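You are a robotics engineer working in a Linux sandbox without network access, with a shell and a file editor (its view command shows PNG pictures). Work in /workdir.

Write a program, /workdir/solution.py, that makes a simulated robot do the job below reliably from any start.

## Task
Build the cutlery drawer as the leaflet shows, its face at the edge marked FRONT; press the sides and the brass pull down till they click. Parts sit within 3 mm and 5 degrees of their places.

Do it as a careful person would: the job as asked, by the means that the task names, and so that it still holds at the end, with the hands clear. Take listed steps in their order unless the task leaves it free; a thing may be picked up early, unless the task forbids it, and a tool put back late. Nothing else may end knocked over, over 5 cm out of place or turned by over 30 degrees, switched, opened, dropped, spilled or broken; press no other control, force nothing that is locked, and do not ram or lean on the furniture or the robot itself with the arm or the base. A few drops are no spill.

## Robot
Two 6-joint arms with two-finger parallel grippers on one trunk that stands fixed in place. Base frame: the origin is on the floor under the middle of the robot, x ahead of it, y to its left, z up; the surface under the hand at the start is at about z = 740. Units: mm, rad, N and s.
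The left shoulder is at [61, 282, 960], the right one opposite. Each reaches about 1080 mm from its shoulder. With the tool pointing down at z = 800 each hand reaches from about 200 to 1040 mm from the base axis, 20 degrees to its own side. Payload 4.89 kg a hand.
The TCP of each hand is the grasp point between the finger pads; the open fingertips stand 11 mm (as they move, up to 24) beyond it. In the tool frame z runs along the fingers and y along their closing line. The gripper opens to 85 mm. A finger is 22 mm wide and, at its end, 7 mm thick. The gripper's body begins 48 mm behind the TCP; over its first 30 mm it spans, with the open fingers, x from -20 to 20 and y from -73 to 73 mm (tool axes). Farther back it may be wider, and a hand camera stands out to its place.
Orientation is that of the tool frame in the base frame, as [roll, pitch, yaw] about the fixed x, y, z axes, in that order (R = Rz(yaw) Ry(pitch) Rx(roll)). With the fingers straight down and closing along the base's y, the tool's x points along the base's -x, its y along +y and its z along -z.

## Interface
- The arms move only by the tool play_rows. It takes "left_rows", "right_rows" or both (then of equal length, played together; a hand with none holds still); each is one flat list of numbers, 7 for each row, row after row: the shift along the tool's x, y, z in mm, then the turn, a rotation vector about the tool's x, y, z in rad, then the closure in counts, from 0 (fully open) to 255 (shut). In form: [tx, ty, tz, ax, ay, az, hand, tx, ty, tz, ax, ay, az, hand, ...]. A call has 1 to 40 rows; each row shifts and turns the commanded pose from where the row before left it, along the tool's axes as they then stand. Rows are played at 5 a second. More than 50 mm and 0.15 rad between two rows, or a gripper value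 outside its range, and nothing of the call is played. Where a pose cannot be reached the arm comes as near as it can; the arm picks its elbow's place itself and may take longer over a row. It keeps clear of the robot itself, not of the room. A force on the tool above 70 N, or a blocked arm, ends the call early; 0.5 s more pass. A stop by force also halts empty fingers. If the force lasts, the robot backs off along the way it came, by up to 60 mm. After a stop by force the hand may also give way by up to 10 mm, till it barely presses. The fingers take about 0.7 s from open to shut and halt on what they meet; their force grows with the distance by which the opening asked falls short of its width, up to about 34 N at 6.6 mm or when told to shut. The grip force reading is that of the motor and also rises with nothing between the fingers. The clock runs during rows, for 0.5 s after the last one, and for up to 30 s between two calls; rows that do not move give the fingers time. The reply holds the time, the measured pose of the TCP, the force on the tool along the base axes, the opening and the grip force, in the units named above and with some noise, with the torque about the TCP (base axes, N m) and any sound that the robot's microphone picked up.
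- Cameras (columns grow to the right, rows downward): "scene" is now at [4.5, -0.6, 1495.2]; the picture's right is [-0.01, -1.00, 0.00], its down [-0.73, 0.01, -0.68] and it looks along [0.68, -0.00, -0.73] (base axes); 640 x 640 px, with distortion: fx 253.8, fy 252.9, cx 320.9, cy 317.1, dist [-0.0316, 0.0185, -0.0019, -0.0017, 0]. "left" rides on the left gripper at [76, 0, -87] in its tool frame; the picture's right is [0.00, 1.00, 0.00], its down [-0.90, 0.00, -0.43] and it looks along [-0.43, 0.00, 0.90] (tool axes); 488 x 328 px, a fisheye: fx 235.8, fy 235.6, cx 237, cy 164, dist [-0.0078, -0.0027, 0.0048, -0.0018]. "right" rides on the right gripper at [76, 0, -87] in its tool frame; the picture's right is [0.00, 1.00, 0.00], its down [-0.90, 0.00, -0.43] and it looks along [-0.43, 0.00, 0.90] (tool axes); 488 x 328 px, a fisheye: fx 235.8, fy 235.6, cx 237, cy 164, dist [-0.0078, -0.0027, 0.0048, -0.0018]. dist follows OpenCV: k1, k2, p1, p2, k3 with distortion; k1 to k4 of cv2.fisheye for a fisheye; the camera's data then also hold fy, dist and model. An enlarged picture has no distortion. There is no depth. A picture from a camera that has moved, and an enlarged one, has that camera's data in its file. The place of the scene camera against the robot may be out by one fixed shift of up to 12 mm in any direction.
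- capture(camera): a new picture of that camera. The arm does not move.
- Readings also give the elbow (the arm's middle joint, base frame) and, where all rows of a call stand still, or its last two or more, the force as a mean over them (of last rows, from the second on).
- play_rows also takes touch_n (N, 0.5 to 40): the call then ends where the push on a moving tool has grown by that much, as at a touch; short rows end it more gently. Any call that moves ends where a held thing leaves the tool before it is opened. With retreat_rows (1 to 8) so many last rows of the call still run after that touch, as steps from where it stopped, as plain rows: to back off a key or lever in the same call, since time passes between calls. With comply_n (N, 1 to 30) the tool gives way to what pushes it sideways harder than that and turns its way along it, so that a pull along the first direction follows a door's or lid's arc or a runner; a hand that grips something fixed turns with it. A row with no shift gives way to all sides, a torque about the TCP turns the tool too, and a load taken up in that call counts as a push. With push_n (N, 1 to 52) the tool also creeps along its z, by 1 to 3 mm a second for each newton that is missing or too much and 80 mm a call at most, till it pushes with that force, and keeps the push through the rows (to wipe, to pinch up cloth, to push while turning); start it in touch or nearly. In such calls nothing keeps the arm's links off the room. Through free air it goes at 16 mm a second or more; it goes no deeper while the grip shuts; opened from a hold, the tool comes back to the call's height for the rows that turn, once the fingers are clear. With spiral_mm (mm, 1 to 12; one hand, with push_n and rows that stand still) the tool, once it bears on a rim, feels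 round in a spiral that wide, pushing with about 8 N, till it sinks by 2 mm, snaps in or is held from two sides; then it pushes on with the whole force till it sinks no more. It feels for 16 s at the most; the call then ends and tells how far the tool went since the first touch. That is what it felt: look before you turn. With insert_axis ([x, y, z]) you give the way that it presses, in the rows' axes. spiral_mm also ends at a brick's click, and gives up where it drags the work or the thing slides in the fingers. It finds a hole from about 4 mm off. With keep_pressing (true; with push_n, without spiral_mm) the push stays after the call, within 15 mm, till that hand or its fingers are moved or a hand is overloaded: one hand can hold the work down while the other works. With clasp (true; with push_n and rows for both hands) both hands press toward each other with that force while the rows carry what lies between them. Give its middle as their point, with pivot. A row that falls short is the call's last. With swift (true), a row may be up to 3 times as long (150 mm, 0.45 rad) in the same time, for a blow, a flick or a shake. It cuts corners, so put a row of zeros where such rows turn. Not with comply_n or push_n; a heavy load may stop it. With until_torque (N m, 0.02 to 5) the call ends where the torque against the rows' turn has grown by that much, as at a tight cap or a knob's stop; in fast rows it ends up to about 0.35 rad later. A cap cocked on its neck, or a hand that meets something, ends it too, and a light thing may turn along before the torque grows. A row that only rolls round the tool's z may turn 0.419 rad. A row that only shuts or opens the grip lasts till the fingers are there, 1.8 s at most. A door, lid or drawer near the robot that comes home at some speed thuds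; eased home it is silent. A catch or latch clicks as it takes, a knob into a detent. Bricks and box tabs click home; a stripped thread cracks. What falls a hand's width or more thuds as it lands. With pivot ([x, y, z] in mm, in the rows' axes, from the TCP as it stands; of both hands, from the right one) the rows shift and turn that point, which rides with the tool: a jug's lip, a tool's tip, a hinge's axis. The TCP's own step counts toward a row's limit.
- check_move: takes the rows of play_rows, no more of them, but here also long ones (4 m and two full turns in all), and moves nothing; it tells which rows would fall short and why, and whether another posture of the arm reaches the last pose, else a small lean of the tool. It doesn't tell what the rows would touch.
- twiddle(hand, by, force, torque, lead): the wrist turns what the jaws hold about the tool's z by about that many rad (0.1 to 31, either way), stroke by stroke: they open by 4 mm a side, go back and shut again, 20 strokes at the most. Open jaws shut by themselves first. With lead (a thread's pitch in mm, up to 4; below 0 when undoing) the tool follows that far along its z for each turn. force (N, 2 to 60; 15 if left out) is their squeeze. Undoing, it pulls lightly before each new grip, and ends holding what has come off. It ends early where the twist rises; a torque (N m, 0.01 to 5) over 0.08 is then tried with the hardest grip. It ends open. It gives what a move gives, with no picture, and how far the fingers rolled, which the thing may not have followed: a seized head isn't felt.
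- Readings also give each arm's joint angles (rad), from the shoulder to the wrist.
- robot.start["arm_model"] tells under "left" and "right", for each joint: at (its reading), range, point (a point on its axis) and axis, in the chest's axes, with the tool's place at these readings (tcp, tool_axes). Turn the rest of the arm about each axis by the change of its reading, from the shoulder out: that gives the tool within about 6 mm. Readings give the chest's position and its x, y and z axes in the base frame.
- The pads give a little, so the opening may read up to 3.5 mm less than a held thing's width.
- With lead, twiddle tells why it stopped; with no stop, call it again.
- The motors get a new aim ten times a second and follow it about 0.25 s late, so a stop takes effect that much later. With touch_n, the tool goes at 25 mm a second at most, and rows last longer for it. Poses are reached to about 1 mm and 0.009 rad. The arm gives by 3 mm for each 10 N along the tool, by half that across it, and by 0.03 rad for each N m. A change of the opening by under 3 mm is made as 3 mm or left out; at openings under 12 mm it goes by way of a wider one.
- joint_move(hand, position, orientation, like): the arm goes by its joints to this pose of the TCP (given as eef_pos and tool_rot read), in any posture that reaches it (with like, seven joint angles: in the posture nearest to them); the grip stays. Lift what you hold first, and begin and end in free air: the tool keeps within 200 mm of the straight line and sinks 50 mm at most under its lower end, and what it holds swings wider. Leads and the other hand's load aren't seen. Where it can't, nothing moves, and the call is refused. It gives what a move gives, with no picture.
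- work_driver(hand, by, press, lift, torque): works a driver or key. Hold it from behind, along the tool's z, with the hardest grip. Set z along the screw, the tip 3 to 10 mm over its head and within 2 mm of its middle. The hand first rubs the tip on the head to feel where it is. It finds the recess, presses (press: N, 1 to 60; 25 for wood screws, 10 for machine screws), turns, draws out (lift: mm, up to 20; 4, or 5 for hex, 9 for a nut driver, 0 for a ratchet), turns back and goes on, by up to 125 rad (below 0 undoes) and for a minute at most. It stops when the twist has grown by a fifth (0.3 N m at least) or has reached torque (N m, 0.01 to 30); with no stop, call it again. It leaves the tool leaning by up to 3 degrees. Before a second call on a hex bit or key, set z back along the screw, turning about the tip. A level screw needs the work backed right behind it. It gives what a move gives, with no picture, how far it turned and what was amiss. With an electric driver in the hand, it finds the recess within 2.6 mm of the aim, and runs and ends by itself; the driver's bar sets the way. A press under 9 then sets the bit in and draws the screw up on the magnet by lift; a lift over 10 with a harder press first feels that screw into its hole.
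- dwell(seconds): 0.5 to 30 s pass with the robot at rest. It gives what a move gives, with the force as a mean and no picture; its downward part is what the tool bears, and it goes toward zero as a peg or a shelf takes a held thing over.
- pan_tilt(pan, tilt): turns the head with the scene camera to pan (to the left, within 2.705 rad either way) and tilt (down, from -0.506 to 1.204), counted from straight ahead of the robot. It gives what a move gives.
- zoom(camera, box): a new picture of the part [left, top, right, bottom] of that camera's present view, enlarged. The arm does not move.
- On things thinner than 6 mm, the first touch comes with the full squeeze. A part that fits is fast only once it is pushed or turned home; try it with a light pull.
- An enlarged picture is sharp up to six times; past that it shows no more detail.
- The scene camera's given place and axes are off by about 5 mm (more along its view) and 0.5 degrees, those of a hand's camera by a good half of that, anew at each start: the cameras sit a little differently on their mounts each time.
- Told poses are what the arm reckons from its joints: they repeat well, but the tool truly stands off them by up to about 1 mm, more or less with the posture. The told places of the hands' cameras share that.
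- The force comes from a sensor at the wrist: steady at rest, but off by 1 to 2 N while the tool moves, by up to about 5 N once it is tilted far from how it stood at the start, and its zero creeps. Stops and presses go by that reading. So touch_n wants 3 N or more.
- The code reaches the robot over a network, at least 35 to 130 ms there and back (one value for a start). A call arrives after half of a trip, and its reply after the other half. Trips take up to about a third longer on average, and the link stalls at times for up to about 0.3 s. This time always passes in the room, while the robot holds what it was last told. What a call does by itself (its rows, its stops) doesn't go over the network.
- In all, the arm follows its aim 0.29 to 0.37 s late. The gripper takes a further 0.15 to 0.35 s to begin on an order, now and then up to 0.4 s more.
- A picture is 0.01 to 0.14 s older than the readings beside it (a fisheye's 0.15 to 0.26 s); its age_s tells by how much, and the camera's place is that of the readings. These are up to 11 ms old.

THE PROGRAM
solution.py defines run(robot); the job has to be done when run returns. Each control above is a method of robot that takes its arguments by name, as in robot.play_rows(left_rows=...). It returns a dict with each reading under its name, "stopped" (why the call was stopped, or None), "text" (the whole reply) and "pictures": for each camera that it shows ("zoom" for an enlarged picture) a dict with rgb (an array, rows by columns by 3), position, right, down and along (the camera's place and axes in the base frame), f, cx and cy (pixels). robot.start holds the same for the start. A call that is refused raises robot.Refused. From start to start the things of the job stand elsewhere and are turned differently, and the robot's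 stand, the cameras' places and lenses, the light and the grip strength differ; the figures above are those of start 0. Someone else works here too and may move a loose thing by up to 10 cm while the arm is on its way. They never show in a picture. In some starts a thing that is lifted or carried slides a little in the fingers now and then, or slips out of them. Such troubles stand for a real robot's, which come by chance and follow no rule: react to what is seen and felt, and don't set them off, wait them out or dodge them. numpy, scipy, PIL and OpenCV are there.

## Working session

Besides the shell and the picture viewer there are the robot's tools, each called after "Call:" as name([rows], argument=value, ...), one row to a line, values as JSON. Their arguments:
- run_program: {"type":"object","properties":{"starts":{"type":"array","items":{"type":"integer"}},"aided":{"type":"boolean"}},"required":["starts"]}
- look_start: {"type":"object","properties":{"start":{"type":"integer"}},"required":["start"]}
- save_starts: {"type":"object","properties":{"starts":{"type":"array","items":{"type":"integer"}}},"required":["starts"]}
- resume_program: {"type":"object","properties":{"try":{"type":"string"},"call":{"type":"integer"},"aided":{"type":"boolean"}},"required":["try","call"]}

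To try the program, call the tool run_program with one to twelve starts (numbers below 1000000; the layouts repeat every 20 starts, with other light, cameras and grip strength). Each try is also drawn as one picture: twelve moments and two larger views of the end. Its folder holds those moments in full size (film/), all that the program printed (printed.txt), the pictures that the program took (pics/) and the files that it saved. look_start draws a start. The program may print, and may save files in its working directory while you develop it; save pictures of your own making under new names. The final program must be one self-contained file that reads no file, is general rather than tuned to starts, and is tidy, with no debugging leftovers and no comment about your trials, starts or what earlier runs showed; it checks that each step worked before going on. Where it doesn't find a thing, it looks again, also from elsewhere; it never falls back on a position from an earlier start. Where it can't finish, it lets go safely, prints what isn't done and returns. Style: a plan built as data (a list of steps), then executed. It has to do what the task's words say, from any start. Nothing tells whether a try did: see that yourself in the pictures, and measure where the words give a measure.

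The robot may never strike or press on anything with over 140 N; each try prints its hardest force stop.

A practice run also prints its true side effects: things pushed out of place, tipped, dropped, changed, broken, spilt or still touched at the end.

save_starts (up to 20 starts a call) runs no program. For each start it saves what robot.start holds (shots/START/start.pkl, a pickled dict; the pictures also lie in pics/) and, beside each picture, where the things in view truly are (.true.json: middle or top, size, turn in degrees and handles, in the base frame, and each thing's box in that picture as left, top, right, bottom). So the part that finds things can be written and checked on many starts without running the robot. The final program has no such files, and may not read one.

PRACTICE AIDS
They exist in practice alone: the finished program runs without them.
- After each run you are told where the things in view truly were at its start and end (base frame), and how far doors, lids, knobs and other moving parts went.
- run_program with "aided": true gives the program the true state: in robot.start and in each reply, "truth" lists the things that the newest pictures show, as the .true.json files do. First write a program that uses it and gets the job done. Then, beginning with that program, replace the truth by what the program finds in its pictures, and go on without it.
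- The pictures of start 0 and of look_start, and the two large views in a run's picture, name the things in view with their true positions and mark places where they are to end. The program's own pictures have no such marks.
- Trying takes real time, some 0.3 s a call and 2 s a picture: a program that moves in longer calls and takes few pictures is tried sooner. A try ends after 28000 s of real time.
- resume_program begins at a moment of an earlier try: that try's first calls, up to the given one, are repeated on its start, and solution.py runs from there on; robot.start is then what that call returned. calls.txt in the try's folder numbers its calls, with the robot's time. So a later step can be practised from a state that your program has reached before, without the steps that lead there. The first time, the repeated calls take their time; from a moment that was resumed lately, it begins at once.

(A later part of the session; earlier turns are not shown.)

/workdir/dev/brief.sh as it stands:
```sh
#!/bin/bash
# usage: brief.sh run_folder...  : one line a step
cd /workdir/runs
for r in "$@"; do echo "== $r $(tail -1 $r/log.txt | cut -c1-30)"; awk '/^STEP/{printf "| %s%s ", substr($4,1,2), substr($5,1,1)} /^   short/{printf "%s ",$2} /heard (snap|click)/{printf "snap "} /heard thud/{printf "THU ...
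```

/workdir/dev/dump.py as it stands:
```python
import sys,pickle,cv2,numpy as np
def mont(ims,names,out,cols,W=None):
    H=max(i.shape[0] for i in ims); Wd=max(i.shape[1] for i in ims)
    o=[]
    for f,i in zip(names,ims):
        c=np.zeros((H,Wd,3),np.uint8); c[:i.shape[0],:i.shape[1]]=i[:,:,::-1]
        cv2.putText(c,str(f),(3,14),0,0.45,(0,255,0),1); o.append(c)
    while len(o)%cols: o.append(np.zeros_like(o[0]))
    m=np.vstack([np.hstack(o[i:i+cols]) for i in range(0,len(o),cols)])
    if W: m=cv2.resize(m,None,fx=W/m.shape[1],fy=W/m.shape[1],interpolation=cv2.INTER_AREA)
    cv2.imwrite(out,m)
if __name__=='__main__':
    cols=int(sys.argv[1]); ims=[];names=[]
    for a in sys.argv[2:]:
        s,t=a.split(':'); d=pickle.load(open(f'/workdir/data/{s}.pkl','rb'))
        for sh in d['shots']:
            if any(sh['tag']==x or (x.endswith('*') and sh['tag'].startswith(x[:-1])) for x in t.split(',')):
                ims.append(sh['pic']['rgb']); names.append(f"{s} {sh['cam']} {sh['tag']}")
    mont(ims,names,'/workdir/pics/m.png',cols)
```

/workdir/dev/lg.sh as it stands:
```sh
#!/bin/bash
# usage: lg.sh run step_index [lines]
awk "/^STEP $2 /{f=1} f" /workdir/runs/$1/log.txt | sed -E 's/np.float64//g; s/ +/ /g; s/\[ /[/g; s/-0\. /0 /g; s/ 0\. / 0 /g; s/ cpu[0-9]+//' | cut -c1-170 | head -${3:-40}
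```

Call:
run_program(starts=[180,181,183,184,186,189,191,193,195,196])

```text
start 180: the program ran to its end; ended at 900 s after 558 calls; force stops 0; side effects: none; picture: runs/027_start180/film.png
truly, at the start (base frame, mm): drawer bottom middle [842.0, 29.0, 746.0], turned -90.0 degrees; inner front middle [725.0, -295.0, 784.0], turned -90.0 degrees; drawer back middle [770.0, -295.0, 784.0], turned -90.0 degrees; cross divider middle [620.0, -49.0, 762.0], turned 67.0 degrees; long divider middle [815.0, 310.0, 772.0], turned 0.0 degrees; long divider middle [815.0, 348.0, 772.0], turned 0.0 degrees; long divider middle [815.0, 386.0, 772.0], turned 0.0 degrees; short divider middle [769.0, 424.0, 772.0], turned 0.0 degrees; short divider middle [861.0, 424.0, 772.0], turned 0.0 degrees; drawer face middle [832.0, -295.0, 797.0], turned -90.0 degrees; top till middle [1065.0, -342.0, 751.0], turned -63.0 degrees; left drawer side middle [815.0, 269.0, 779.0], turned -90.0 degrees; right drawer side middle [815.0, 225.0, 779.0], turned -90.0 degrees; edge pull middle [960.0, 338.0, 748.0], turned 96.0 degrees
truly, at the end (base frame, mm): drawer bottom middle [705.0, 33.0, 746.0], turned -88.0 degrees; inner front middle [581.0, 28.0, 786.0], turned -88.0 degrees; drawer back middle [828.0, 38.0, 786.0], turned -88.0 degrees; cross divider middle [763.0, 35.0, 774.0], turned -88.0 degrees; long divider middle [670.0, 90.0, 774.0], turned 2.0 degrees; long divider middle [675.0, -26.0, 774.0], turned 2.0 degrees; long divider middle [672.0, 32.0, 774.0], turned 2.0 degrees; short divider middle [793.0, 75.0, 774.0], turned 2.0 degrees; short divider middle [797.0, -3.0, 774.0], turned 2.0 degrees; drawer face middle [572.0, 29.0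, 790.0], turned -88.0 degrees; top till middle [792.0, 37.0, 808.0], turned -88.0 degrees; left drawer side middle [700.0, 156.0, 782.0], turned -88.0 degrees; right drawer side middle [710.0, -90.0, 782.0], turned -88.0 degrees; edge pull middle [551.0, 28.0, 830.0], turned -88.0 degrees

start 181: the program ran to its end; ended at 909 s after 585 calls; force stops 0; side effects: none; picture: runs/027_start181/film.png
truly, at the start (base frame, mm): drawer bottom middle [852.0, 54.0, 746.0], turned 90.0 degrees; inner front middle [775.0, -245.0, 784.0], turned -90.0 degrees; drawer back middle [820.0, -245.0, 784.0], turned -90.0 degrees; cross divider middle [660.0, -167.0, 762.0], turned -74.0 degrees; long divider middle [865.0, 360.0, 772.0], turned 0.0 degrees; long divider middle [865.0, 398.0, 772.0], turned 0.0 degrees; long divider middle [865.0, 436.0, 772.0], turned 0.0 degrees; short divider middle [819.0, 474.0, 772.0], turned 0.0 degrees; short divider middle [911.0, 474.0, 772.0], turned 0.0 degrees; drawer face middle [882.0, -245.0, 797.0], turned -90.0 degrees; top till middle [1107.0, -232.0, 751.0], turned 157.0 degrees; left drawer side middle [865.0, 319.0, 779.0], turned -90.0 degrees; right drawer side middle [865.0, 275.0, 779.0], turned -90.0 degrees; edge pull middle [1070.0, 344.0, 748.0], turned -2.0 degrees
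truly, at the end (base frame, mm): drawer bottom middle [735.0, 55.0, 746.0], turned 91.0 degrees; inner front middle [858.0, 58.0, 786.0], turned 91.0 degrees; drawer back middle [612.0, 52.0, 786.0], turned 91.0 degrees; cross divider middle [677.0, 54.0, 774.0], turned 91.0 degrees; long divider middle [769.0, -2.0, 774.0], turned 1.0 degrees; long divider middle [768.0, 56.0, 774.0], turned 1.0 degrees; long divider middle [767.0, 114.0, 774.0], turned 1.0 degrees; short divider middle [645.0, 14.0, 774.0], turned 1.0 degrees; short divider middle [643.0, 92.0, 774.0], turned 1.0 degrees; drawer face middle [869.0, 58.0, 790.0], turned 91.0 degrees; top till middle [648.0, 53.0, 808.0], turned -89.0 degrees; left drawer side middle [738.0, -68.0, 782.0], turned 91.0 degrees; right drawer side middle [733.0, 178.0, 782.0], turned 91.0 degrees; edge pull middle [890.0, 59.0, 829.0], turned 91.0 degrees

start 183: the program ran to its end; ended at 3025 s after 1400 calls; force stops 0; side effects: none; picture: runs/027_start183/film.png
truly, at the start (base frame, mm): drawer bottom middle [888.0, -49.0, 746.0], turned 178.0 degrees; inner front middle [775.0, -395.0, 784.0], turned -90.0 degrees; drawer back middle [820.0, -395.0, 784.0], turned -90.0 degrees; cross divider middle [667.0, -134.0, 762.0], turned -117.0 degrees; long divider middle [865.0, 210.0, 772.0], turned 0.0 degrees; long divider middle [865.0, 248.0, 772.0], turned 0.0 degrees; long divider middle [865.0, 286.0, 772.0], turned 0.0 degrees; short divider middle [819.0, 324.0, 772.0], turned 0.0 degrees; short divider middle [911.0, 324.0, 772.0], turned 0.0 degrees; drawer face middle [882.0, -395.0, 797.0], turned -90.0 degrees; top till middle [1106.0, -342.0, 751.0], turned 36.0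 degrees; left drawer side middle [865.0, 169.0, 779.0], turned -90.0 degrees; right drawer side middle [865.0, 125.0, 779.0], turned -90.0 degrees; edge pull middle [861.0, 440.0, 748.0], turned -165.0 degrees
truly, at the end (base frame, mm): drawer bottom middle [738.0, -41.0, 746.0], turned -177.0 degrees; inner front middle [731.0, 82.0, 786.0], turned -177.0 degrees; drawer back middle [745.0, -164.0, 786.0], turned -177.0 degrees; cross divider middle [742.0, -99.0, 774.0], turned -177.0 degrees; long divider middle [794.0, -6.0, 774.0], turned -87.0 degrees; long divider middle [737.0, -9.0, 774.0], turned -87.0 degrees; long divider middle [679.0, -12.0, 774.0], turned -87.0 degrees; short divider middle [783.0, -129.0, 774.0], turned -87.0 degrees; short divider middle [705.0, -133.0, 774.0], turned -87.0 degrees; drawer face middle [711.0, 114.0, 801.0], turned 153.0 degrees; top till middle [1106.0, -342.0, 751.0], turned 36.0 degrees; left drawer side middle [861.0, -34.0, 782.0], turned -177.0 degrees; right drawer side middle [615.0, -48.0, 781.0], turned -177.0 degrees; edge pull middle [861.0, 440.0, 748.0], turned -165.0 degrees
Given up: no hand can take the face to its seat. Not done: building in the face, building in the pull, building in the till, making sure of the catches.

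start 184: the program ran to its end; ended at 2221 s after 899 calls; force stops 0; side effects: none; picture: runs/027_start184/film.png
truly, at the start (base frame, mm): drawer bottom middle [834.0, -102.0, 746.0], turned -92.0 degrees; inner front middle [775.0, -445.0, 784.0], turned -90.0 degrees; drawer back middle [820.0, -445.0, 784.0], turned -90.0 degrees; cross divider middle [864.0, -257.0, 762.0], turned -4.0 degrees; long divider middle [865.0, 160.0, 772.0], turned 0.0 degrees; long divider middle [865.0, 198.0, 772.0], turned 0.0 degrees; long divider middle [865.0, 236.0, 772.0], turned 0.0 degrees; short divider middle [819.0, 274.0, 772.0], turned 0.0 degrees; short divider middle [911.0, 274.0, 772.0], turned 0.0 degrees; drawer face middle [936.0, -435.0, 787.0], turned 93.0 degrees; left drawer side middle [865.0, 119.0, 779.0], turned -90.0 degrees; right drawer side middle [865.0, 75.0, 779.0], turned -90.0 degrees; edge pull middle [873.0, 357.0, 748.0], turned 84.0 degrees
truly, at the end (base frame, mm): drawer bottom middle [747.0, -104.0, 746.0], turned -95.0 degrees; inner front middle [624.0, -94.0, 786.0], turned -95.0 degrees; drawer back middle [870.0, -115.0, 786.0], turned -95.0 degrees; cross divider middle [805.0, -109.0, 774.0], turned -95.0 degrees; long divider middle [720.0, -44.0, 774.0], turned -5.0 degrees; long divider middle [715.0, -102.0, 774.0], turned 175.0 degrees; long divider middle [709.0, -160.0, 774.0], turned -5.0 degrees; short divider middle [841.0, -73.0, 774.0], turned -5.0 degrees; short divider middle [834.0, -151.0, 774.0], turned -5.0 degrees; drawer face middle [1021.0, -329.0, 774.0], turned 133.0 degrees; top till middle [1025.0, -521.0, 751.0], turned -87.0 degrees; left drawer side middle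 [757.0, 18.0, 782.0], turned -95.0 degrees; right drawer side middle [736.0, -227.0, 782.0], turned -95.0 degrees; edge pull middle [873.0, 357.0, 748.0], turned 84.0 degrees
Given up: no hand can take the face to its seat. Not done: building in the face, building in the pull, building in the till, making sure of the catches.

start 186: the program ran to its end; ended at 812 s after 516 calls; force stops 0; side effects: none; picture: runs/027_start186/film.png
truly, at the start (base frame, mm): drawer bottom middle [772.0, -73.0, 746.0], turned -83.0 degrees; inner front middle [675.0, -395.0, 784.0], turned -90.0 degrees; drawer back middle [720.0, -395.0, 784.0], turned -90.0 degrees; cross divider middle [616.0, -174.0, 772.0], turned -145.0 degrees; long divider middle [765.0, 210.0, 772.0], turned 0.0 degrees; long divider middle [765.0, 248.0, 772.0], turned 0.0 degrees; long divider middle [765.0, 286.0, 772.0], turned 0.0 degrees; short divider middle [719.0, 324.0, 772.0], turned 0.0 degrees; short divider middle [811.0, 324.0, 772.0], turned 0.0 degrees; drawer face middle [782.0, -395.0, 797.0], turned -90.0 degrees; top till middle [941.0, -440.0, 751.0], turned -94.0 degrees; left drawer side middle [765.0, 169.0, 779.0], turned -90.0 degrees; right drawer side middle [765.0, 125.0, 779.0], turned -90.0 degrees; edge pull middle [1011.0, 216.0, 748.0], turned 98.0 degrees
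truly, at the end (base frame, mm): drawer bottom middle [675.0, -94.0, 746.0], turned -84.0 degrees; inner front middle [552.0, -107.0, 786.0], turned -84.0 degrees; drawer back middle [797.0, -81.0, 786.0], turned -84.0 degrees; cross divider middle [733.0, -88.0, 774.0], turned -84.0 degrees; long divider middle [637.0, -40.0, 774.0], turned 6.0 degrees; long divider middle [649.0, -155.0, 774.0], turned 6.0 degrees; long divider middle [643.0, -98.0, 774.0], turned 6.0 degrees; short divider middle [761.0, -46.0, 774.0], turned 6.0 degrees; short divider middle [769.0, -124.0, 774.0], turned 6.0 degrees; drawer face middle [542.0, -107.0, 790.0], turned -84.0 degrees; top till middle [762.0, -86.0, 808.0], turned -84.0 degrees; left drawer side middle [662.0, 28.0, 782.0], turned -84.0 degrees; right drawer side middle [687.0, -217.0, 782.0], turned -84.0 degrees; edge pull middle [521.0, -109.0, 830.0], turned -84.0 degrees

start 189: the program ran to its end; ended at 906 s after 579 calls; force stops 0; side effects: none; picture: runs/027_start189/film.png
truly, at the start (base frame, mm): drawer bottom middle [689.0, 104.0, 746.0], turned -94.0 degrees; inner front middle [625.0, -245.0, 784.0], turned -90.0 degrees; drawer back middle [670.0, -245.0, 784.0], turned -90.0 degrees; cross divider middle [692.0, 50.0, 774.0], turned 167.0 degrees; long divider middle [715.0, 360.0, 772.0], turned 0.0 degrees; long divider middle [715.0, 398.0, 772.0], turned 0.0 degrees; long divider middle [715.0, 436.0, 772.0], turned 0.0 degrees; short divider middle [669.0, 474.0, 772.0], turned 0.0 degrees; short divider middle [761.0, 474.0, 772.0], turned 0.0 degrees; drawer face middle [732.0, -245.0, 797.0], turned -90.0 degrees; top till middle [891.0, -259.0, 751.0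], turned -109.0 degrees; left drawer side middle [715.0, 319.0, 779.0], turned -90.0 degrees; right drawer side middle [715.0, 275.0, 779.0], turned -90.0 degrees; edge pull middle [1008.0, 349.0, 748.0], turned 148.0 degrees
truly, at the end (base frame, mm): drawer bottom middle [667.0, 67.0, 746.0], turned -91.0 degrees; inner front middle [544.0, 69.0, 786.0], turned -91.0 degrees; drawer back middle [790.0, 65.0, 786.0], turned -91.0 degrees; cross divider middle [725.0, 66.0, 774.0], turned -91.0 degrees; long divider middle [635.0, 125.0, 774.0], turned -1.0 degrees; long divider middle [635.0, 67.0, 774.0], turned -1.0 degrees; long divider middle [634.0, 9.0, 774.0], turned -1.0 degrees; short divider middle [759.0, 105.0, 774.0], turned -1.0 degrees; short divider middle [758.0, 27.0, 774.0], turned -1.0 degrees; drawer face middle [534.0, 69.0, 790.0], turned -91.0 degrees; top till middle [755.0, 66.0, 808.0], turned -91.0 degrees; left drawer side middle [669.0, 190.0, 782.0], turned -91.0 degrees; right drawer side middle [665.0, -56.0, 782.0], turned -91.0 degrees; edge pull middle [513.0, 69.0, 830.0], turned -91.0 degrees

start 191: the program ran to its end; ended at 825 s after 518 calls; force stops 0; side effects: none; picture: runs/027_start191/film.png
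truly, at the start (base frame, mm): drawer bottom middle [701.0, 65.0, 746.0], turned -83.0 degrees; inner front middle [625.0, -245.0, 784.0], turned -90.0 degrees; drawer back middle [670.0, -245.0, 784.0], turned -90.0 degrees; cross divider middle [516.0, -213.0, 762.0], turned -130.0 degrees; long divider middle [715.0, 360.0, 772.0], turned 0.0 degrees; long divider middle [715.0, 398.0, 772.0], turned 0.0 degrees; long divider middle [715.0, 436.0, 772.0], turned 0.0 degrees; short divider middle [669.0, 474.0, 772.0], turned 0.0 degrees; short divider middle [761.0, 474.0, 772.0], turned 0.0 degrees; drawer face middle [732.0, -245.0, 797.0], turned -90.0 degrees; top till middle [961.0, -244.0, 751.0], turned -86.0 degrees; left drawer side middle [715.0, 319.0, 779.0], turned -90.0 degrees; right drawer side middle [715.0, 275.0, 779.0], turned -90.0 degrees; edge pull middle [968.0, 450.0, 748.0], turned -26.0 degrees
truly, at the end (base frame, mm): drawer bottom middle [645.0, 69.0, 746.0], turned -81.0 degrees; inner front middle [523.0, 51.0, 786.0], turned -81.0 degrees; drawer back middle [766.0, 88.0, 786.0], turned -81.0 degrees; cross divider middle [702.0, 78.0, 774.0], turned -81.0 degrees; long divider middle [604.0, 122.0, 774.0], turned 9.0 degrees; long divider middle [622.0, 7.0, 774.0], turned 9.0 degrees; long divider middle [612.0, 64.0, 774.0], turned 9.0 degrees; short divider middle [729.0, 122.0, 774.0], turned 9.0 degrees; short divider middle [741.0, 45.0, 774.0], turned 9.0 degrees; drawer face middle [512.0, 50.0, 790.0], turned -81.0 degrees; top till middle [732.0, 82.0, 808.0], turned -82.0 degrees; left drawer side middle [626.0, 191.0, 782.0], turned -81.0 degrees; right drawer side middle [663.0, -52.0, 782.0], turned -81.0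 degrees; edge pull middle [492.0, 46.0, 829.0], turned -81.0 degrees

start 193: the program ran to its end; ended at 794 s after 505 calls; force stops 0; side effects: none; picture: runs/027_start193/film.png
truly, at the start (base frame, mm): drawer bottom middle [804.0, -12.0, 746.0], turned 84.0 degrees; inner front middle [775.0, -345.0, 784.0], turned -90.0 degrees; drawer back middle [820.0, -345.0, 784.0], turned -90.0 degrees; cross divider middle [651.0, -299.0, 762.0], turned -62.0 degrees; long divider middle [865.0, 260.0, 772.0], turned 0.0 degrees; long divider middle [865.0, 298.0, 772.0], turned 0.0 degrees; long divider middle [865.0, 336.0, 772.0], turned 0.0 degrees; short divider middle [819.0, 374.0, 772.0], turned 0.0 degrees; short divider middle [911.0, 374.0, 772.0], turned 0.0 degrees; drawer face middle [882.0, -345.0, 797.0], turned -90.0 degrees; top till middle [1017.0, -411.0, 751.0], turned 64.0 degrees; left drawer side middle [865.0, 219.0, 779.0], turned -90.0 degrees; right drawer side middle [865.0, 175.0, 779.0], turned -90.0 degrees; edge pull middle [950.0, 460.0, 748.0], turned -65.0 degrees
truly, at the end (base frame, mm): drawer bottom middle [753.0, -19.0, 746.0], turned 78.0 degrees; inner front middle [874.0, -45.0, 786.0], turned 78.0 degrees; drawer back middle [633.0, 7.0, 786.0], turned 78.0 degrees; cross divider middle [697.0, -6.0, 774.0], turned 78.0 degrees; long divider middle [774.0, -82.0, 774.0], turned -12.0 degrees; long divider middle [786.0, -25.0, 774.0], turned -12.0 degrees; long divider middle [798.0, 31.0, 774.0], turned -12.0 degrees; drawer face middle [884.0, -48.0, 790.0], turned 78.0 degrees; top till middle [667.0, 0.0, 808.0], turned 78.0 degrees; left drawer side middle [727.0, -139.0,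 782.0], turned 78.0 degrees; right drawer side middle [779.0, 101.0, 782.0], turned 78.0 degrees; edge pull middle [905.0, -53.0, 829.0], turned 78.0 degrees

start 195: the program ran to its end; ended at 784 s after 505 calls; force stops 0; side effects: none; picture: runs/027_start195/film.png
truly, at the start (base frame, mm): drawer bottom middle [783.0, -29.0, 746.0], turned -100.0 degrees; inner front middle [725.0, -345.0, 784.0], turned -90.0 degrees; drawer back middle [770.0, -345.0, 784.0], turned -90.0 degrees; cross divider middle [617.0, -324.0, 762.0], turned -93.0 degrees; long divider middle [815.0, 260.0, 772.0], turned 0.0 degrees; long divider middle [815.0, 298.0, 772.0], turned 0.0 degrees; long divider middle [815.0, 336.0, 772.0], turned 0.0 degrees; short divider middle [769.0, 374.0, 772.0], turned 0.0 degrees; short divider middle [861.0, 374.0, 772.0], turned 0.0 degrees; drawer face middle [832.0, -345.0, 797.0], turned -90.0 degrees; top till middle [986.0, -425.0, 751.0], turned 53.0 degrees; left drawer side middle [815.0, 219.0, 779.0], turned -90.0 degrees; right drawer side middle [815.0, 175.0, 779.0], turned -90.0 degrees; edge pull middle [635.0, 302.0, 748.0], turned -104.0 degrees
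truly, at the end (base frame, mm): drawer bottom middle [727.0, -10.0, 746.0], turned -99.0 degrees; inner front middle [605.0, 10.0, 786.0], turned -99.0 degrees; drawer back middle [848.0, -30.0, 786.0], turned -99.0 degrees; cross divider middle [784.0, -19.0, 774.0], turned -99.0 degrees; long divider middle [704.0, 52.0, 774.0], turned -9.0 degrees; long divider middle [695.0, -5.0, 774.0], turned -9.0 degrees; long divider middle [686.0, -62.0, 774.0], turned -10.0 degrees; short divider middle [823.0, 14.0, 774.0], turned -9.0 degrees; short divider middle [810.0, -63.0, 774.0], turned -9.0 degrees; drawer face middle [595.0, 11.0, 790.0], turned -99.0 degrees; top till middle [813.0, -24.0, 808.0], turned 81.0 degrees; left drawer side middle [747.0, 111.0, 782.0], turned -99.0 degrees; right drawer side middle [707.0, -132.0, 782.0], turned -99.0 degrees; edge pull middle [574.0, 15.0, 829.0], turned -99.0 degrees

start 196: the program ran to its end; ended at 703 s after 470 calls; force stops 0; side effects: none; picture: runs/027_start196/film.png
truly, at the start (base frame, mm): drawer bottom middle [708.0, -55.0, 746.0], turned -87.0 degrees; inner front middle [625.0, -395.0, 784.0], turned -90.0 degrees; drawer back middle [670.0, -395.0, 784.0], turned -90.0 degrees; cross divider middle [580.0, -395.0, 772.0], turned -90.0 degrees; long divider middle [715.0, 210.0, 772.0], turned 0.0 degrees; long divider middle [715.0, 248.0, 772.0], turned 0.0 degrees; long divider middle [715.0, 286.0, 772.0], turned 0.0 degrees; short divider middle [669.0, 324.0, 772.0], turned 0.0 degrees; short divider middle [761.0, 324.0, 772.0], turned 0.0 degrees; drawer face middle [732.0, -395.0, 797.0], turned -90.0 degrees; top till middle [838.0, -354.0, 751.0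], turned -110.0 degrees; left drawer side middle [715.0, 169.0, 779.0], turned -90.0 degrees; right drawer side middle [715.0, 125.0, 779.0], turned -90.0 degrees; edge pull middle [775.0, 401.0, 748.0], turned 86.0 degrees
truly, at the end (base frame, mm): drawer bottom middle [668.0, -78.0, 746.0], turned -89.0 degrees; inner front middle [545.0, -80.0, 786.0], turned -89.0 degrees; drawer back middle [791.0, -75.0, 786.0], turned -89.0 degrees; cross divider middle [726.0, -76.0, 774.0], turned -89.0 degrees; long divider middle [634.0, -20.0, 774.0], turned 1.0 degrees; long divider middle [635.0, -78.0, 774.0], turned 1.0 degrees; long divider middle [637.0, -137.0, 774.0], turned 1.0 degrees; short divider middle [758.0, -37.0, 774.0], turned 2.0 degrees; short divider middle [759.0, -115.0, 774.0], turned 1.0 degrees; drawer face middle [534.0, -79.0, 790.0], turned -89.0 degrees; top till middle [756.0, -76.0, 808.0], turned -89.0 degrees; left drawer side middle [666.0, 45.0, 782.0], turned -89.0 degrees; right drawer side middle [670.0, -200.0, 782.0], turned -89.0 degrees; edge pull middle [513.0, -80.0, 829.0], turned -89.0 degrees
```

```bash
cd /workdir && bash dev/brief.sh $(ls runs | grep ^027)
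```

```text
== 027_start180 end 900 558 cpu 84.603498935
|  |  set_down drag | les 2.1 press snap | ris 1.3 press snap | inf 65.2 0.2 | ba -0.1 | crd -0.3 | lod 0.2 | lod 5.3 press | lod 63.7 -0.4 | shd 38.5 0.3 | shd 0.4 | fa 0.0 | pu <the pull isn't where it was> find 0.9 press snap | ti -0.5 |  |  
== 027_start181 end 909 585 cpu 80.484564122
|  |  set_down drag | les 1.2 press snap | ris 1.2 press snap | inf -0.0 | ba -0.8 | crd 0.1 | lod -0.0 | lod 0.3 | lod 3.0 | shd 19.9 62.5 63.3 -0.0 | shd -0.3 | fa -0.2 | pu drag find set_down 1.1 press snap | ti -0.4 |  |  
== 027_start183 end 3025 1400 cpu 984.54666431
|  |  set_down drag | les 1.8 press snap | ris 1.5 press snap | inf 0.0 | ba <the back slipped out of the right hand> find <the back slipped out of the right hand> find 64.4 64.2 65.8 66.2 63.7 65.9 <the back doesn't go in> 0.3 | crd 63.6 -0.2 | lod -0.1 | lod 4.2 | lod 0.4 | shd 0.4 | shd 0.3 | fa 18.9 19.3 18.9 18.8 19.1 19.0 <the face doesn't go in> 18.7 19.1 18.9 19.0 19.1 <the face slipped out of the right hand> find hand_over 19.0 19.0 19.4 19.3 19.4 19.3 <the face doesn't go in> set_down find 19.1 19.2 19.1 19.0 18.9 18.8 <the face doesn't go in> <the face slipped out of the right hand> find <no hand can take the face to its seat> find <no hand can take the face to its seat> find <no hand can take the face to its seat> find <no hand can take the face to its seat> find <no hand can take the face to its seat> find <the face isn't to be seen> find <no hand can take the face to its se
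== 027_start184 end 2221 899 cpu 957.985505753
|  |  set_down THUD <the cross divider slipped out of the right hand> find drag | les 1.5 press snap | ris 1.4 press snap | inf -0.1 | ba -0.1 | crd 0.2 | lod 6.2 | lod THUD <the long divider slipped out of the left hand> find hand_over -0.1 | lod 0.2 | shd -0.1 | shd -0.2 | fa THUD <the face slipped out of the right hand> find <no hand can take the face to its seat> find find <no hand can take the face to its seat> find find <no hand can take the face to its seat> find <no hand can take the face to its seat> find find <no hand can take the face to its seat> find find <no hand can take the face to its seat> find <the face isn't to be seen> find <no hand can take the face to its seat> find find <no hand can take the face to its seat> find <the face isn't to be seen> find <no hand can take the face to its seat> |  
== 027_start186 end 812 516 cpu 79.046493569
|  |  set_down drag | les 1.9 press snap | ris 1.2 press snap | inf 0.0 | ba -0.2 | crd -0.6 | lod 0.3 | lod 0.5 | lod 0.6 | shd 0.2 | shd -0.2 | fa -0.0 | pu drag find 0.5 press snap | ti -0.3 |  |  
== 027_start189 end 906 579 cpu 106.36024311
|  |  set_down <the cross divider slipped out of the left hand> find set_down drag | les 1.8 press snap | ris THUD <the right side slipped out of the left hand> find press press press 0.8 press snap | inf -0.3 | ba 0.3 | crd -0.3 | lod -0.4 | lod 0.2 | lod 0.2 | shd 0.2 | shd -0.4 | fa -0.7 | pu drag find 0.9 press snap | ti -0.6 |  |  
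== 027_start191 end 825 518 cpu 75.65057631
|  |  set_down drag | les 1.8 press snap FORCE FORCE | ris 3.2 press snap | inf -0.4 | ba -0.0 | crd -0.3 | lod -0.7 press | lod -0.2 press | lod 0.9 | shd -0.0 | shd 0.3 | fa -0.8 | pu 0.6 press snap | ti -0.3 |  |  
== 027_start193 end 794 505 cpu 62.650941727
|  |  drag | les 1.2 press snap | ris hand_over 1.9 press snap | inf 0.2 | ba -0.3 | crd 0.1 | lod -0.2 | lod 0.7 | lod 0.4 | shd 0.2 | shd -0.8 | fa -0.1 | pu set_down 1.0 press snap | ti -0.6 |  |  
== 027_start195 end 784 505 cpu 77.518819205
|  |  drag | les 1.5 press snap | ris 1.3 press snap | inf -0.1 | ba 0.3 | crd 0.2 | lod 0.1 | lod -0.1 | lod 2.9 | shd 40.0 0.1 | shd -0.8 | fa -0.6 | pu <the pull isn't where it was> find 1.4 press snap | ti -0.2 |  |  
== 027_start196 end 703 470 cpu 70.293624208
|  |  drag | les 1.3 press snap | ris 1.5 press snap | inf -0.2 | ba 0.1 | crd -0.5 | lod -0.2 | lod 0.3 | lod 0.4 | shd 0.1 | shd -1.0 | fa -0.5 | pu 1.1 press snap | ti -0.3 |  |  
```

```bash
cd /workdir && bash dev/lg.sh 027_start183 12 90
```

```text
STEP 12 #523 face
[803s #523] build_in face
[803s #523] pick face
 scores ((0.79), (0.79))
 confirm [-0.1 -0.9 0 0. 0 3.4] err None
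 scores ((0.82), (0.81))
 confirm [0.1 -0.1 0 0 0 0 ] err None
transfer right 3.116928305793231
[824s #535] insert right face 
 drawer 0.68
 part 0.68 [0. 0.2 0.1 -0.2 -1.6 0.4] err None drawer [-1.2 0.9 -0.7] err None
 drawer 0.67
 part 0.64 [-0.1 0 0 0 0.6 0.1] err None drawer [-0.4 -0.8 1.1] err None
 reach [0.5 0.3 0.2 1.3 -2.1 -0.2]
 rim 77 force [0.9 0.2 0.6] [-0.03, 0.19, -0.03] None
 reach [-0.2 0.6 -0.2 1.3 -2.1 -0.2]
 rim 20 force [-0.5 -0.1 7.1] [-0.04, -0.03, -0.05] None
 short 18.9 (0, 0)
 drawer 0.69
 part 0.70 [0.6 -0.2 0.2 -0.3 2.6 0.5] err None drawer [0.7 0.4 -1.3] err None
 drawer 0.67
 part 0.60 [0.3 0 -1.4 -0.2 1.4 0.4] err None drawer [-1.2 -0.5 1. ] err None
 drawer 0.67
 part 0.73 [-0.7 0.6 -3.1 -0.1 -1.9 1.1] err None drawer [0.9 0.6 -0.1] err None
 drawer 0.67
 part 0.72 [0. 0 0.2 -0.2 0.1 0.4] err None drawer [-0.3 0.4 -0.2] err None
 reach [-0.3 0.8 -0.1 0.5 3.7 -3.2]
 rim 77 force [0.6 0.3 0.7] [-0.08, 0.13, -0.03] None
 reach [-0.4 0.4 -0.4 0.5 3.7 -3.2]
 rim 20 force [-0.5 0.3 6.9] [-0.08, -0.03, -0.04] None
 short 19.3 (0, 0)
 drawer 0.68
 part 0.75 [0.2 -0.9 -0.1 -0.3 -0.4 0.4] err None drawer [0.1 -0.7 0.4] err None
 drawer 0.67
 part 0.62 [0 0 0 -0.2 0.8 0.3] err None drawer [0 -0.2 0.1] err None
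 reach [-0.6 0.7 0.1 2. 5.3 3.5]
 rim 77 force [0.9 0.1 -0.2] [-0.05, 0.16, -0.02] None
 reach [-0.4 0.5 -0.4 2. 5.3 3.5]
 rim 20 force [0.1 0.2 7.3] [-0.03, -0.12, -0.02] None
 short 18.9 (0, 1.5)
 drawer 0.67
 part 0.74 [-0.1 0.4 0 -0.1 3. 0.3] err None drawer [0.4 0.4 -0.4] err None
 drawer 0.67
 part 0.76 [0 0 0.2 -0.1 -0.6 0 ] err None drawer [-0.7 0 1.1] err None
 reach [-0.5 0.3 0.7 -3.4 -0.1 -3.1]
 rim 77 force [0.5 0.8 0.2] [-0.13, 0.11, -0.01] None
 reach [-0.7 0.4 0 -3.4 -0.1 -3.1]
 rim 20 force [-1.4 -0.3 8.4] [-0.12, -0.03, -0.05] None
 short 18.8 (0, -1.5)
 drawer 0.68
 part 0.75 [-0.5 -0.3 -0.3 -0.2 0.3 0.3] err None drawer [0.3 0.4 -1. ] err None
 drawer 0.68
 part 0.71 [0. 0 0.1 0 -0.1 0.1] err None drawer [0 -0.8 0.1] err None
 reach [0.9 -0.4 0.1 -1.7 2.6 -1.5]
 rim 77 force [0.8 0.4 -0.7] [-0.08, 0.16, -0.03] None
 reach [0.6 -0.1 0 -1.7 2.6 -1.5]
 rim 20 force [-1. 0.5 7.7] [0.02, -0.16, 0.02] None
 short 19.1 (2, 0)
 drawer 0.68
 part 0.76 [0.5 0.3 -2.5 0.2 -0.8 0.2] err None drawer [0.4 0.2 -0.2] err None
 drawer 0.67
 part 0.77 [-0.1 0 0. 0.1 0.3 -0.1] err None drawer [-0.4 0.1 0.6] err None
 reach [-0.4 -0.2 0.1 1.8 3.1 2.8]
 rim 77 force [1.2 -0.1 -0.6] [0.0, 0.22, -0.01] None
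 reach [-1. 0.7 0.1 1.8 3.1 2.8]
 rim 20 force [-0.5 -0.7 7.1] [-0.13, -0.17, -0.08] None
 short 19.0 (-2, 0)
SETBACK the face doesn't go in
[1003s #643] get_clear
[1004s #644] build_in face
 drawer 0.72
[1006s #646] pick face
transfer right 0.09493803352351665
[1006s #646] insert right face 
 drawer 0.68
 part 0.77 [-0.6 -0.3 -0.2 0.1 -0.3 0.1] err None drawer [-1.1 0.2 1.3] err None
 drawer 0.68
 part 0.67 [0.1 0 -0.1 0 0.6 0.1] err None drawer [0.2 -0.6 0.3] err None
 reach [-0.9 -0.5 -0.5 -1.3 2.8 4.6]
 rim 77 force [0.4 0.5 0.3] [-0.08, 0.08, -0.02] None
 reach [-0.9 0 -0.4 -1.3 2.8 4.6]
 rim 20 force [-0.1 0.4 6.6] [0.1, -0.08, 0.01] None
 short 18.7 (0, 0)
 drawer 0.69
 part 0.76 [-0.1 0.2 0 0. 1.6 0 ] err None drawer [-0.1 0.5 -1.1] err None
 drawer 0.67
 part 0.72 [0. 0 0.1 0.1 0.6 0.1] err None drawer [-0.1 -0.4 0.9] err None
 reach [-0.8 -0.7 -0.1 -2.3 2.6 7.3]
 rim 77 force [1.3 -0.2 0.3] [0.03, 0.22, -0.04] None
 reach [-0.6 -0.1 -0.5 -2.3 2.6 7.3]
```

View /workdir/runs/027_start183/film.png

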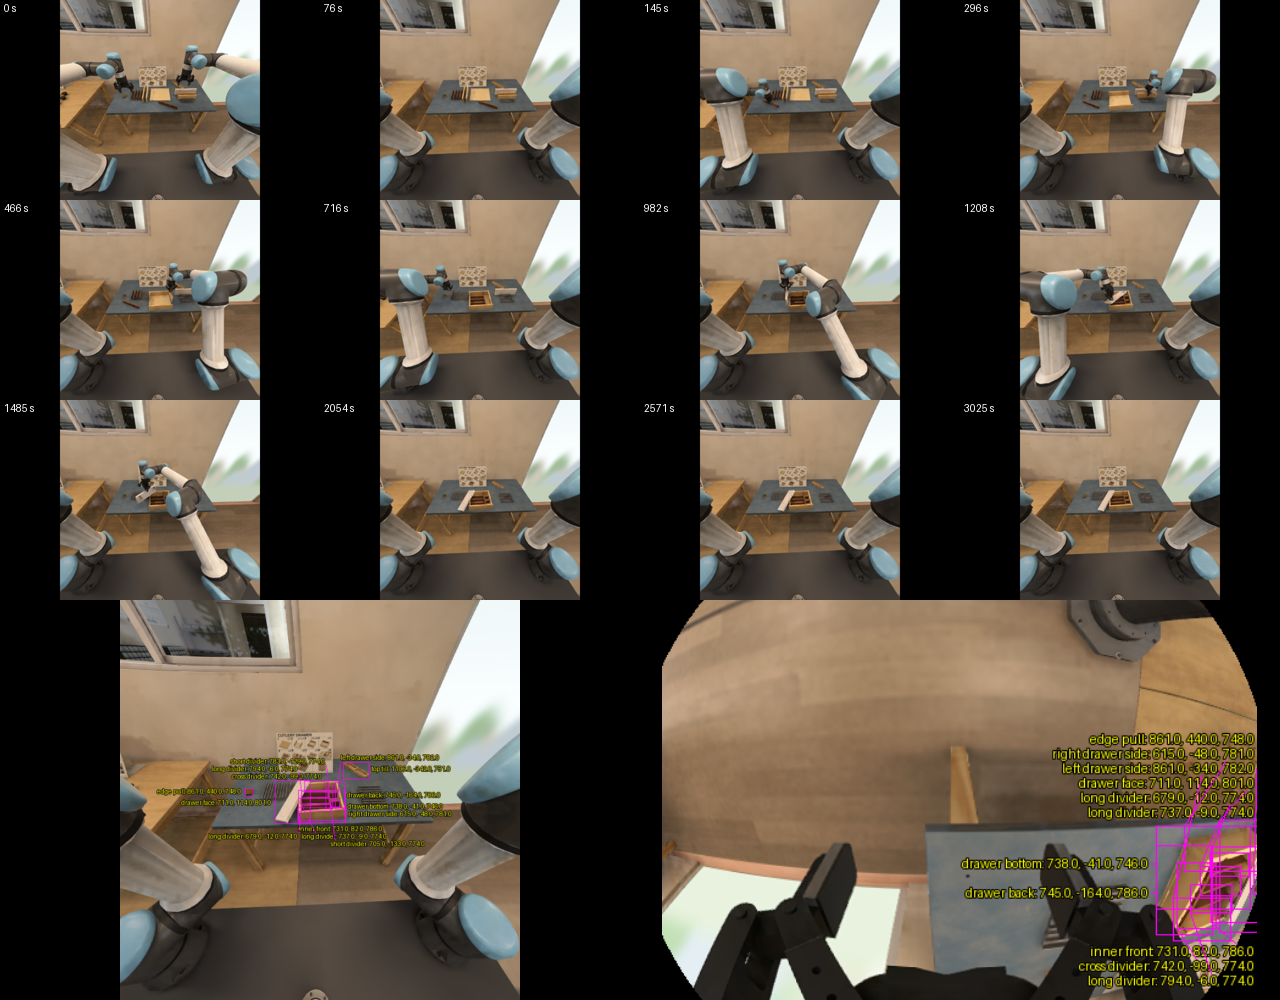

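```bash
cd /workdir && cat dev/common.py dev/snap.py; cat dev/t_v7.py; ls runs/027_start183 | head -30; ls runs/027_start183/snap* | wc -l
```

```text
import sys,pickle,glob,time,cv2,numpy as np
sys.path.insert(0,'/workdir/dev')
for f in sorted(glob.glob('/workdir/src/[0-9]*.py')): exec(compile(open(f).read(),f,'exec'))
from dump import mont
def log(*a): pass
NAMES={'drawer bottom':'bottom','drawer back':'back','drawer face':'face','top till':'till','left drawer side':'left side','right drawer side':'right side','edge pull':'pull'}
def true_parts(truth):
    out=[]
    for t in truth:
        n=NAMES.get(t['name'],t['name'])
        if n not in SHAPES: continue
        P=shift(*t['centre'])@spin(Z,np.radians(t['yaw']))
        if 'side' in n: P=P@spin(Z,np.pi/2)@shift(z=4.5)
        if n=='face': P=P@shift(y=-11.5,z=0.5)
        if n.endswith('divider'): P[2,3]=round(P[2,3]-0.5)+0.5 if abs(P[2,3]-746)>1 else P[2,3]
        if n.endswith('divider') and abs(t['foot_top_z'][1]-t['foot_top_z'][0]-45)<0.6: P[2,3]=t['foot_top_z'][0]+22.5
        if n=='cross divider' and t.get('tilt',0)>60: P=P@spin(X,np.pi/2)
        out.append((n,P,t))
    return out
def load(s): return pickle.load(open(f'/workdir/data/{s}.pkl','rb'))
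def draw(sightings,up=1,img=None):
    pic=sightings[0].picture
    im=cv2.resize(np.ascontiguousarray(pic.rgb),None,fx=up,fy=up,interpolation=cv2.INTER_CUBIC) if img is None else img
    for s in sightings:
        e,sup=s.support()
        for p,v in zip(s.picture.project(e.points),sup):
            cv2.circle(im,tuple(np.round(((p+0.5)*up-0.5)*16).astype(int)),12,(int(255*(1-v)),int(255*v),0),-1,cv2.LINE_AA,4)
    return im
def sumboxes(l):
    o=Boxes()
    for b in l: o=o+b
    return o
def pics_of(d,mounts):
    out=[]
    for sh in d['shots']:
        g=sumboxes([gripper_boxes(85).grown(1).at(sh['tools'][h]) for h in HANDS])
        p=Picture(sh['pic'],mounts[sh['cam']],g); p.tag=sh['tag']; p.cam=sh['cam']; out.append(p)
    return out
def new_mounts():
    m={h:Estimate(np.eye(4),[1.8,1.8,4.5,.004,.004,.004]) for h in HANDS}
    m['scene']=Estimate(np.eye(4),[10,10,12,.01,.01,.01]); return m
def calibrated(s):
    d=load(s); m=new_mounts(); pics=pics_of(d,m); parts=true_parts(d['truth'])
    B=[P for n,P,t in parts if n=='bottom'][0]
    others=sumboxes([SHAPES[n].boxes.grown(3).at(P) for n,P,t in parts if n!='bottom'])
    e=Estimate(B,[10,10,0.3,.001,.001,.05])
    S=[Sighting(p,SHAPES['bottom'],e,others) for p in pics if p.tag.startswith('bottom')]
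    fit(S,[e,m['left'],m['right']],(8,4,2,1))
    S=[Sighting(p,SHAPES['bottom'],e,others) for p in pics if p.tag.startswith('tile')]
    fit(S,[m['scene']],(30,15,8,4,2,1))
    parts=[(n,e.pose if n=='bottom' else P,t) for n,P,t in parts]
    return d,m,pics,parts
K6=np.array([1,1,1,1e3,1e3,1e3])
np.set_printoptions(precision=2,suppress=True,linewidth=200)
class FakeLink:
    def __init__(s,start): s.readings=dict(start)
def true_world(s):
    d=load(s); link=FakeLink(d['start']); arms=[Arm(link,h) for h in HANDS]
    w=World([st.part for st in ASSEMBLY])
    for n,P,t in true_parts(d['truth']):
        p=[p for p in w.parts if p.name==n and p.pose is None][0]; p.pose=P
    X0,Y0=[p.pose[:2,3]-(0,220) for p in w.parts if p.name=='right side'][0]
    w.leaflet.pose=shift(X0+192,Y0+55,TABLE+6)@spin(Z,-np.pi/2)@spin(X,-0.62)@shift(z=152.5)
    import os
    if os.path.exists('/workdir/data/leaf.pkl'): w.leaflet.pose=pickle.load(open('/workdir/data/leaf.pkl','rb'))[s]
    w.racks=Boxes.spans((X0-66,X0+66,Y0+205,Y0+431,740,762),(X0-150,X0+24,Y0-366,Y0-234,740,762))
    w.table=np.array([[X0-275,Y0-650],[X0+450,Y0+650]])
    return d,arms,w
def load_state(run,index):
    s=pickle.load(open(f'/workdir/runs/{run}/state_{index:02d}.pkl','rb'))
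    link=FakeLink(s['start']); arms=[Arm(link,h) for h in HANDS]
    w=World([st.part for st in ASSEMBLY])
    for p,v in zip(w.parts+[w.leaflet],s['parts']): p.pose,p.seat,p.last_pose=v
    w.racks,w.table=Boxes(*s['racks']),s['table']
    return s,w,arms
def show_world(w):
    for p in w.parts:
        print(f'{p.name:14s}', None if p.pose is None else (p.pose[:3,3].round(1), 'up',p.pose[2,:3].round(2), 'yaw', round(np.degrees(heading(p.pose)),1)), 'built' if p.seat is not None else '')
exec(open('/workdir/dev/common.py').read())
def load_snap(path):
    if not path.startswith('/'):
        r,n=path.split(':'); path=glob.glob(f'/workdir/runs/{r}/snap_{int(n):03d}_*.pkl')[0]
    d=pickle.load(open(path,'rb'))
    w=World([s.part for s in ASSEMBLY])
    for p,(n,pose,seat_) in zip(w.parts+[w.leaflet],d['parts']): p.name,p.pose,p.seat=n,pose,seat_
    w.racks=Boxes(*d['racks']); w.table=d['table']
    pics=[]
    for data,c,m,a in d['pics']:
        p=Picture(data,Estimate(m,SCENE_DRIFT),Boxes(*a)); p.cam=c; p.drifts=c=='scene'; pics.append(p)
    return d,w,w.parts[d['part']],pics
def overlay(w,part,p,up=1,drawer=True):
    S=[Sighting(p,part.shape,Estimate(part.pose,RESTING),w.solids(without=[part]).grown(.5))] if part.pose is not None else []
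    if drawer: S.append(Sighting(p,w.drawer(),Estimate(w.bottom.pose,RESTING),w.solids(without=w.built).grown(3)))
    return draw(S,up)
exec(open('/workdir/dev/snap.py').read())
ims=[]
for a in sys.argv[1:]:
    d,w,part,pics=load_snap(a); p=pics[-1]
    print(a,part.pose[:3,3],d['tools'][HANDS.index(pics[0].cam)][:3,3],p.mount.pose[:3,3],rotation_vector(p.mount.pose)*1e3, w.bottom.pose[:3,3])
    im=overlay(w,part,p,3)
    px=3*p.project(part.shape.hull.at(part.pose).grown(14).corners()[0]); lo=np.maximum(px.min(0),0).astype(int); hi=px.max(0).astype(int)
    im=im[(lo[1]+hi[1])//2-100:hi[1],lo[0]:hi[0]]
    ims.append(cv2.resize(im,(int(im.shape[1]*700/im.shape[0]),700),interpolation=cv2.INTER_CUBIC))
cv2.imwrite('/workdir/pics/v.png',np.hstack(ims)[...,::-1])
calls.txt
film
film.png
log.txt
pics
printed.txt
snap_036_find.pkl
snap_040_find.pkl
snap_044_find.pkl
snap_048_find.pkl
snap_052_find.pkl
snap_056_find.pkl
snap_059_confirm.pkl
snap_061_confirm.pkl
snap_068_measure.pkl
snap_089_confirm.pkl
snap_091_confirm.pkl
snap_098_measure.pkl
snap_1005_find.pkl
snap_1009_find.pkl
snap_1014_find.pkl
snap_1019_find.pkl
snap_101_measure.pkl
snap_1023_find.pkl
snap_1028_find.pkl
snap_1037_find.pkl
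snap_1044_find.pkl
snap_1062_find.pkl
snap_1067_find.pkl
snap_1073_find.pkl
193
```

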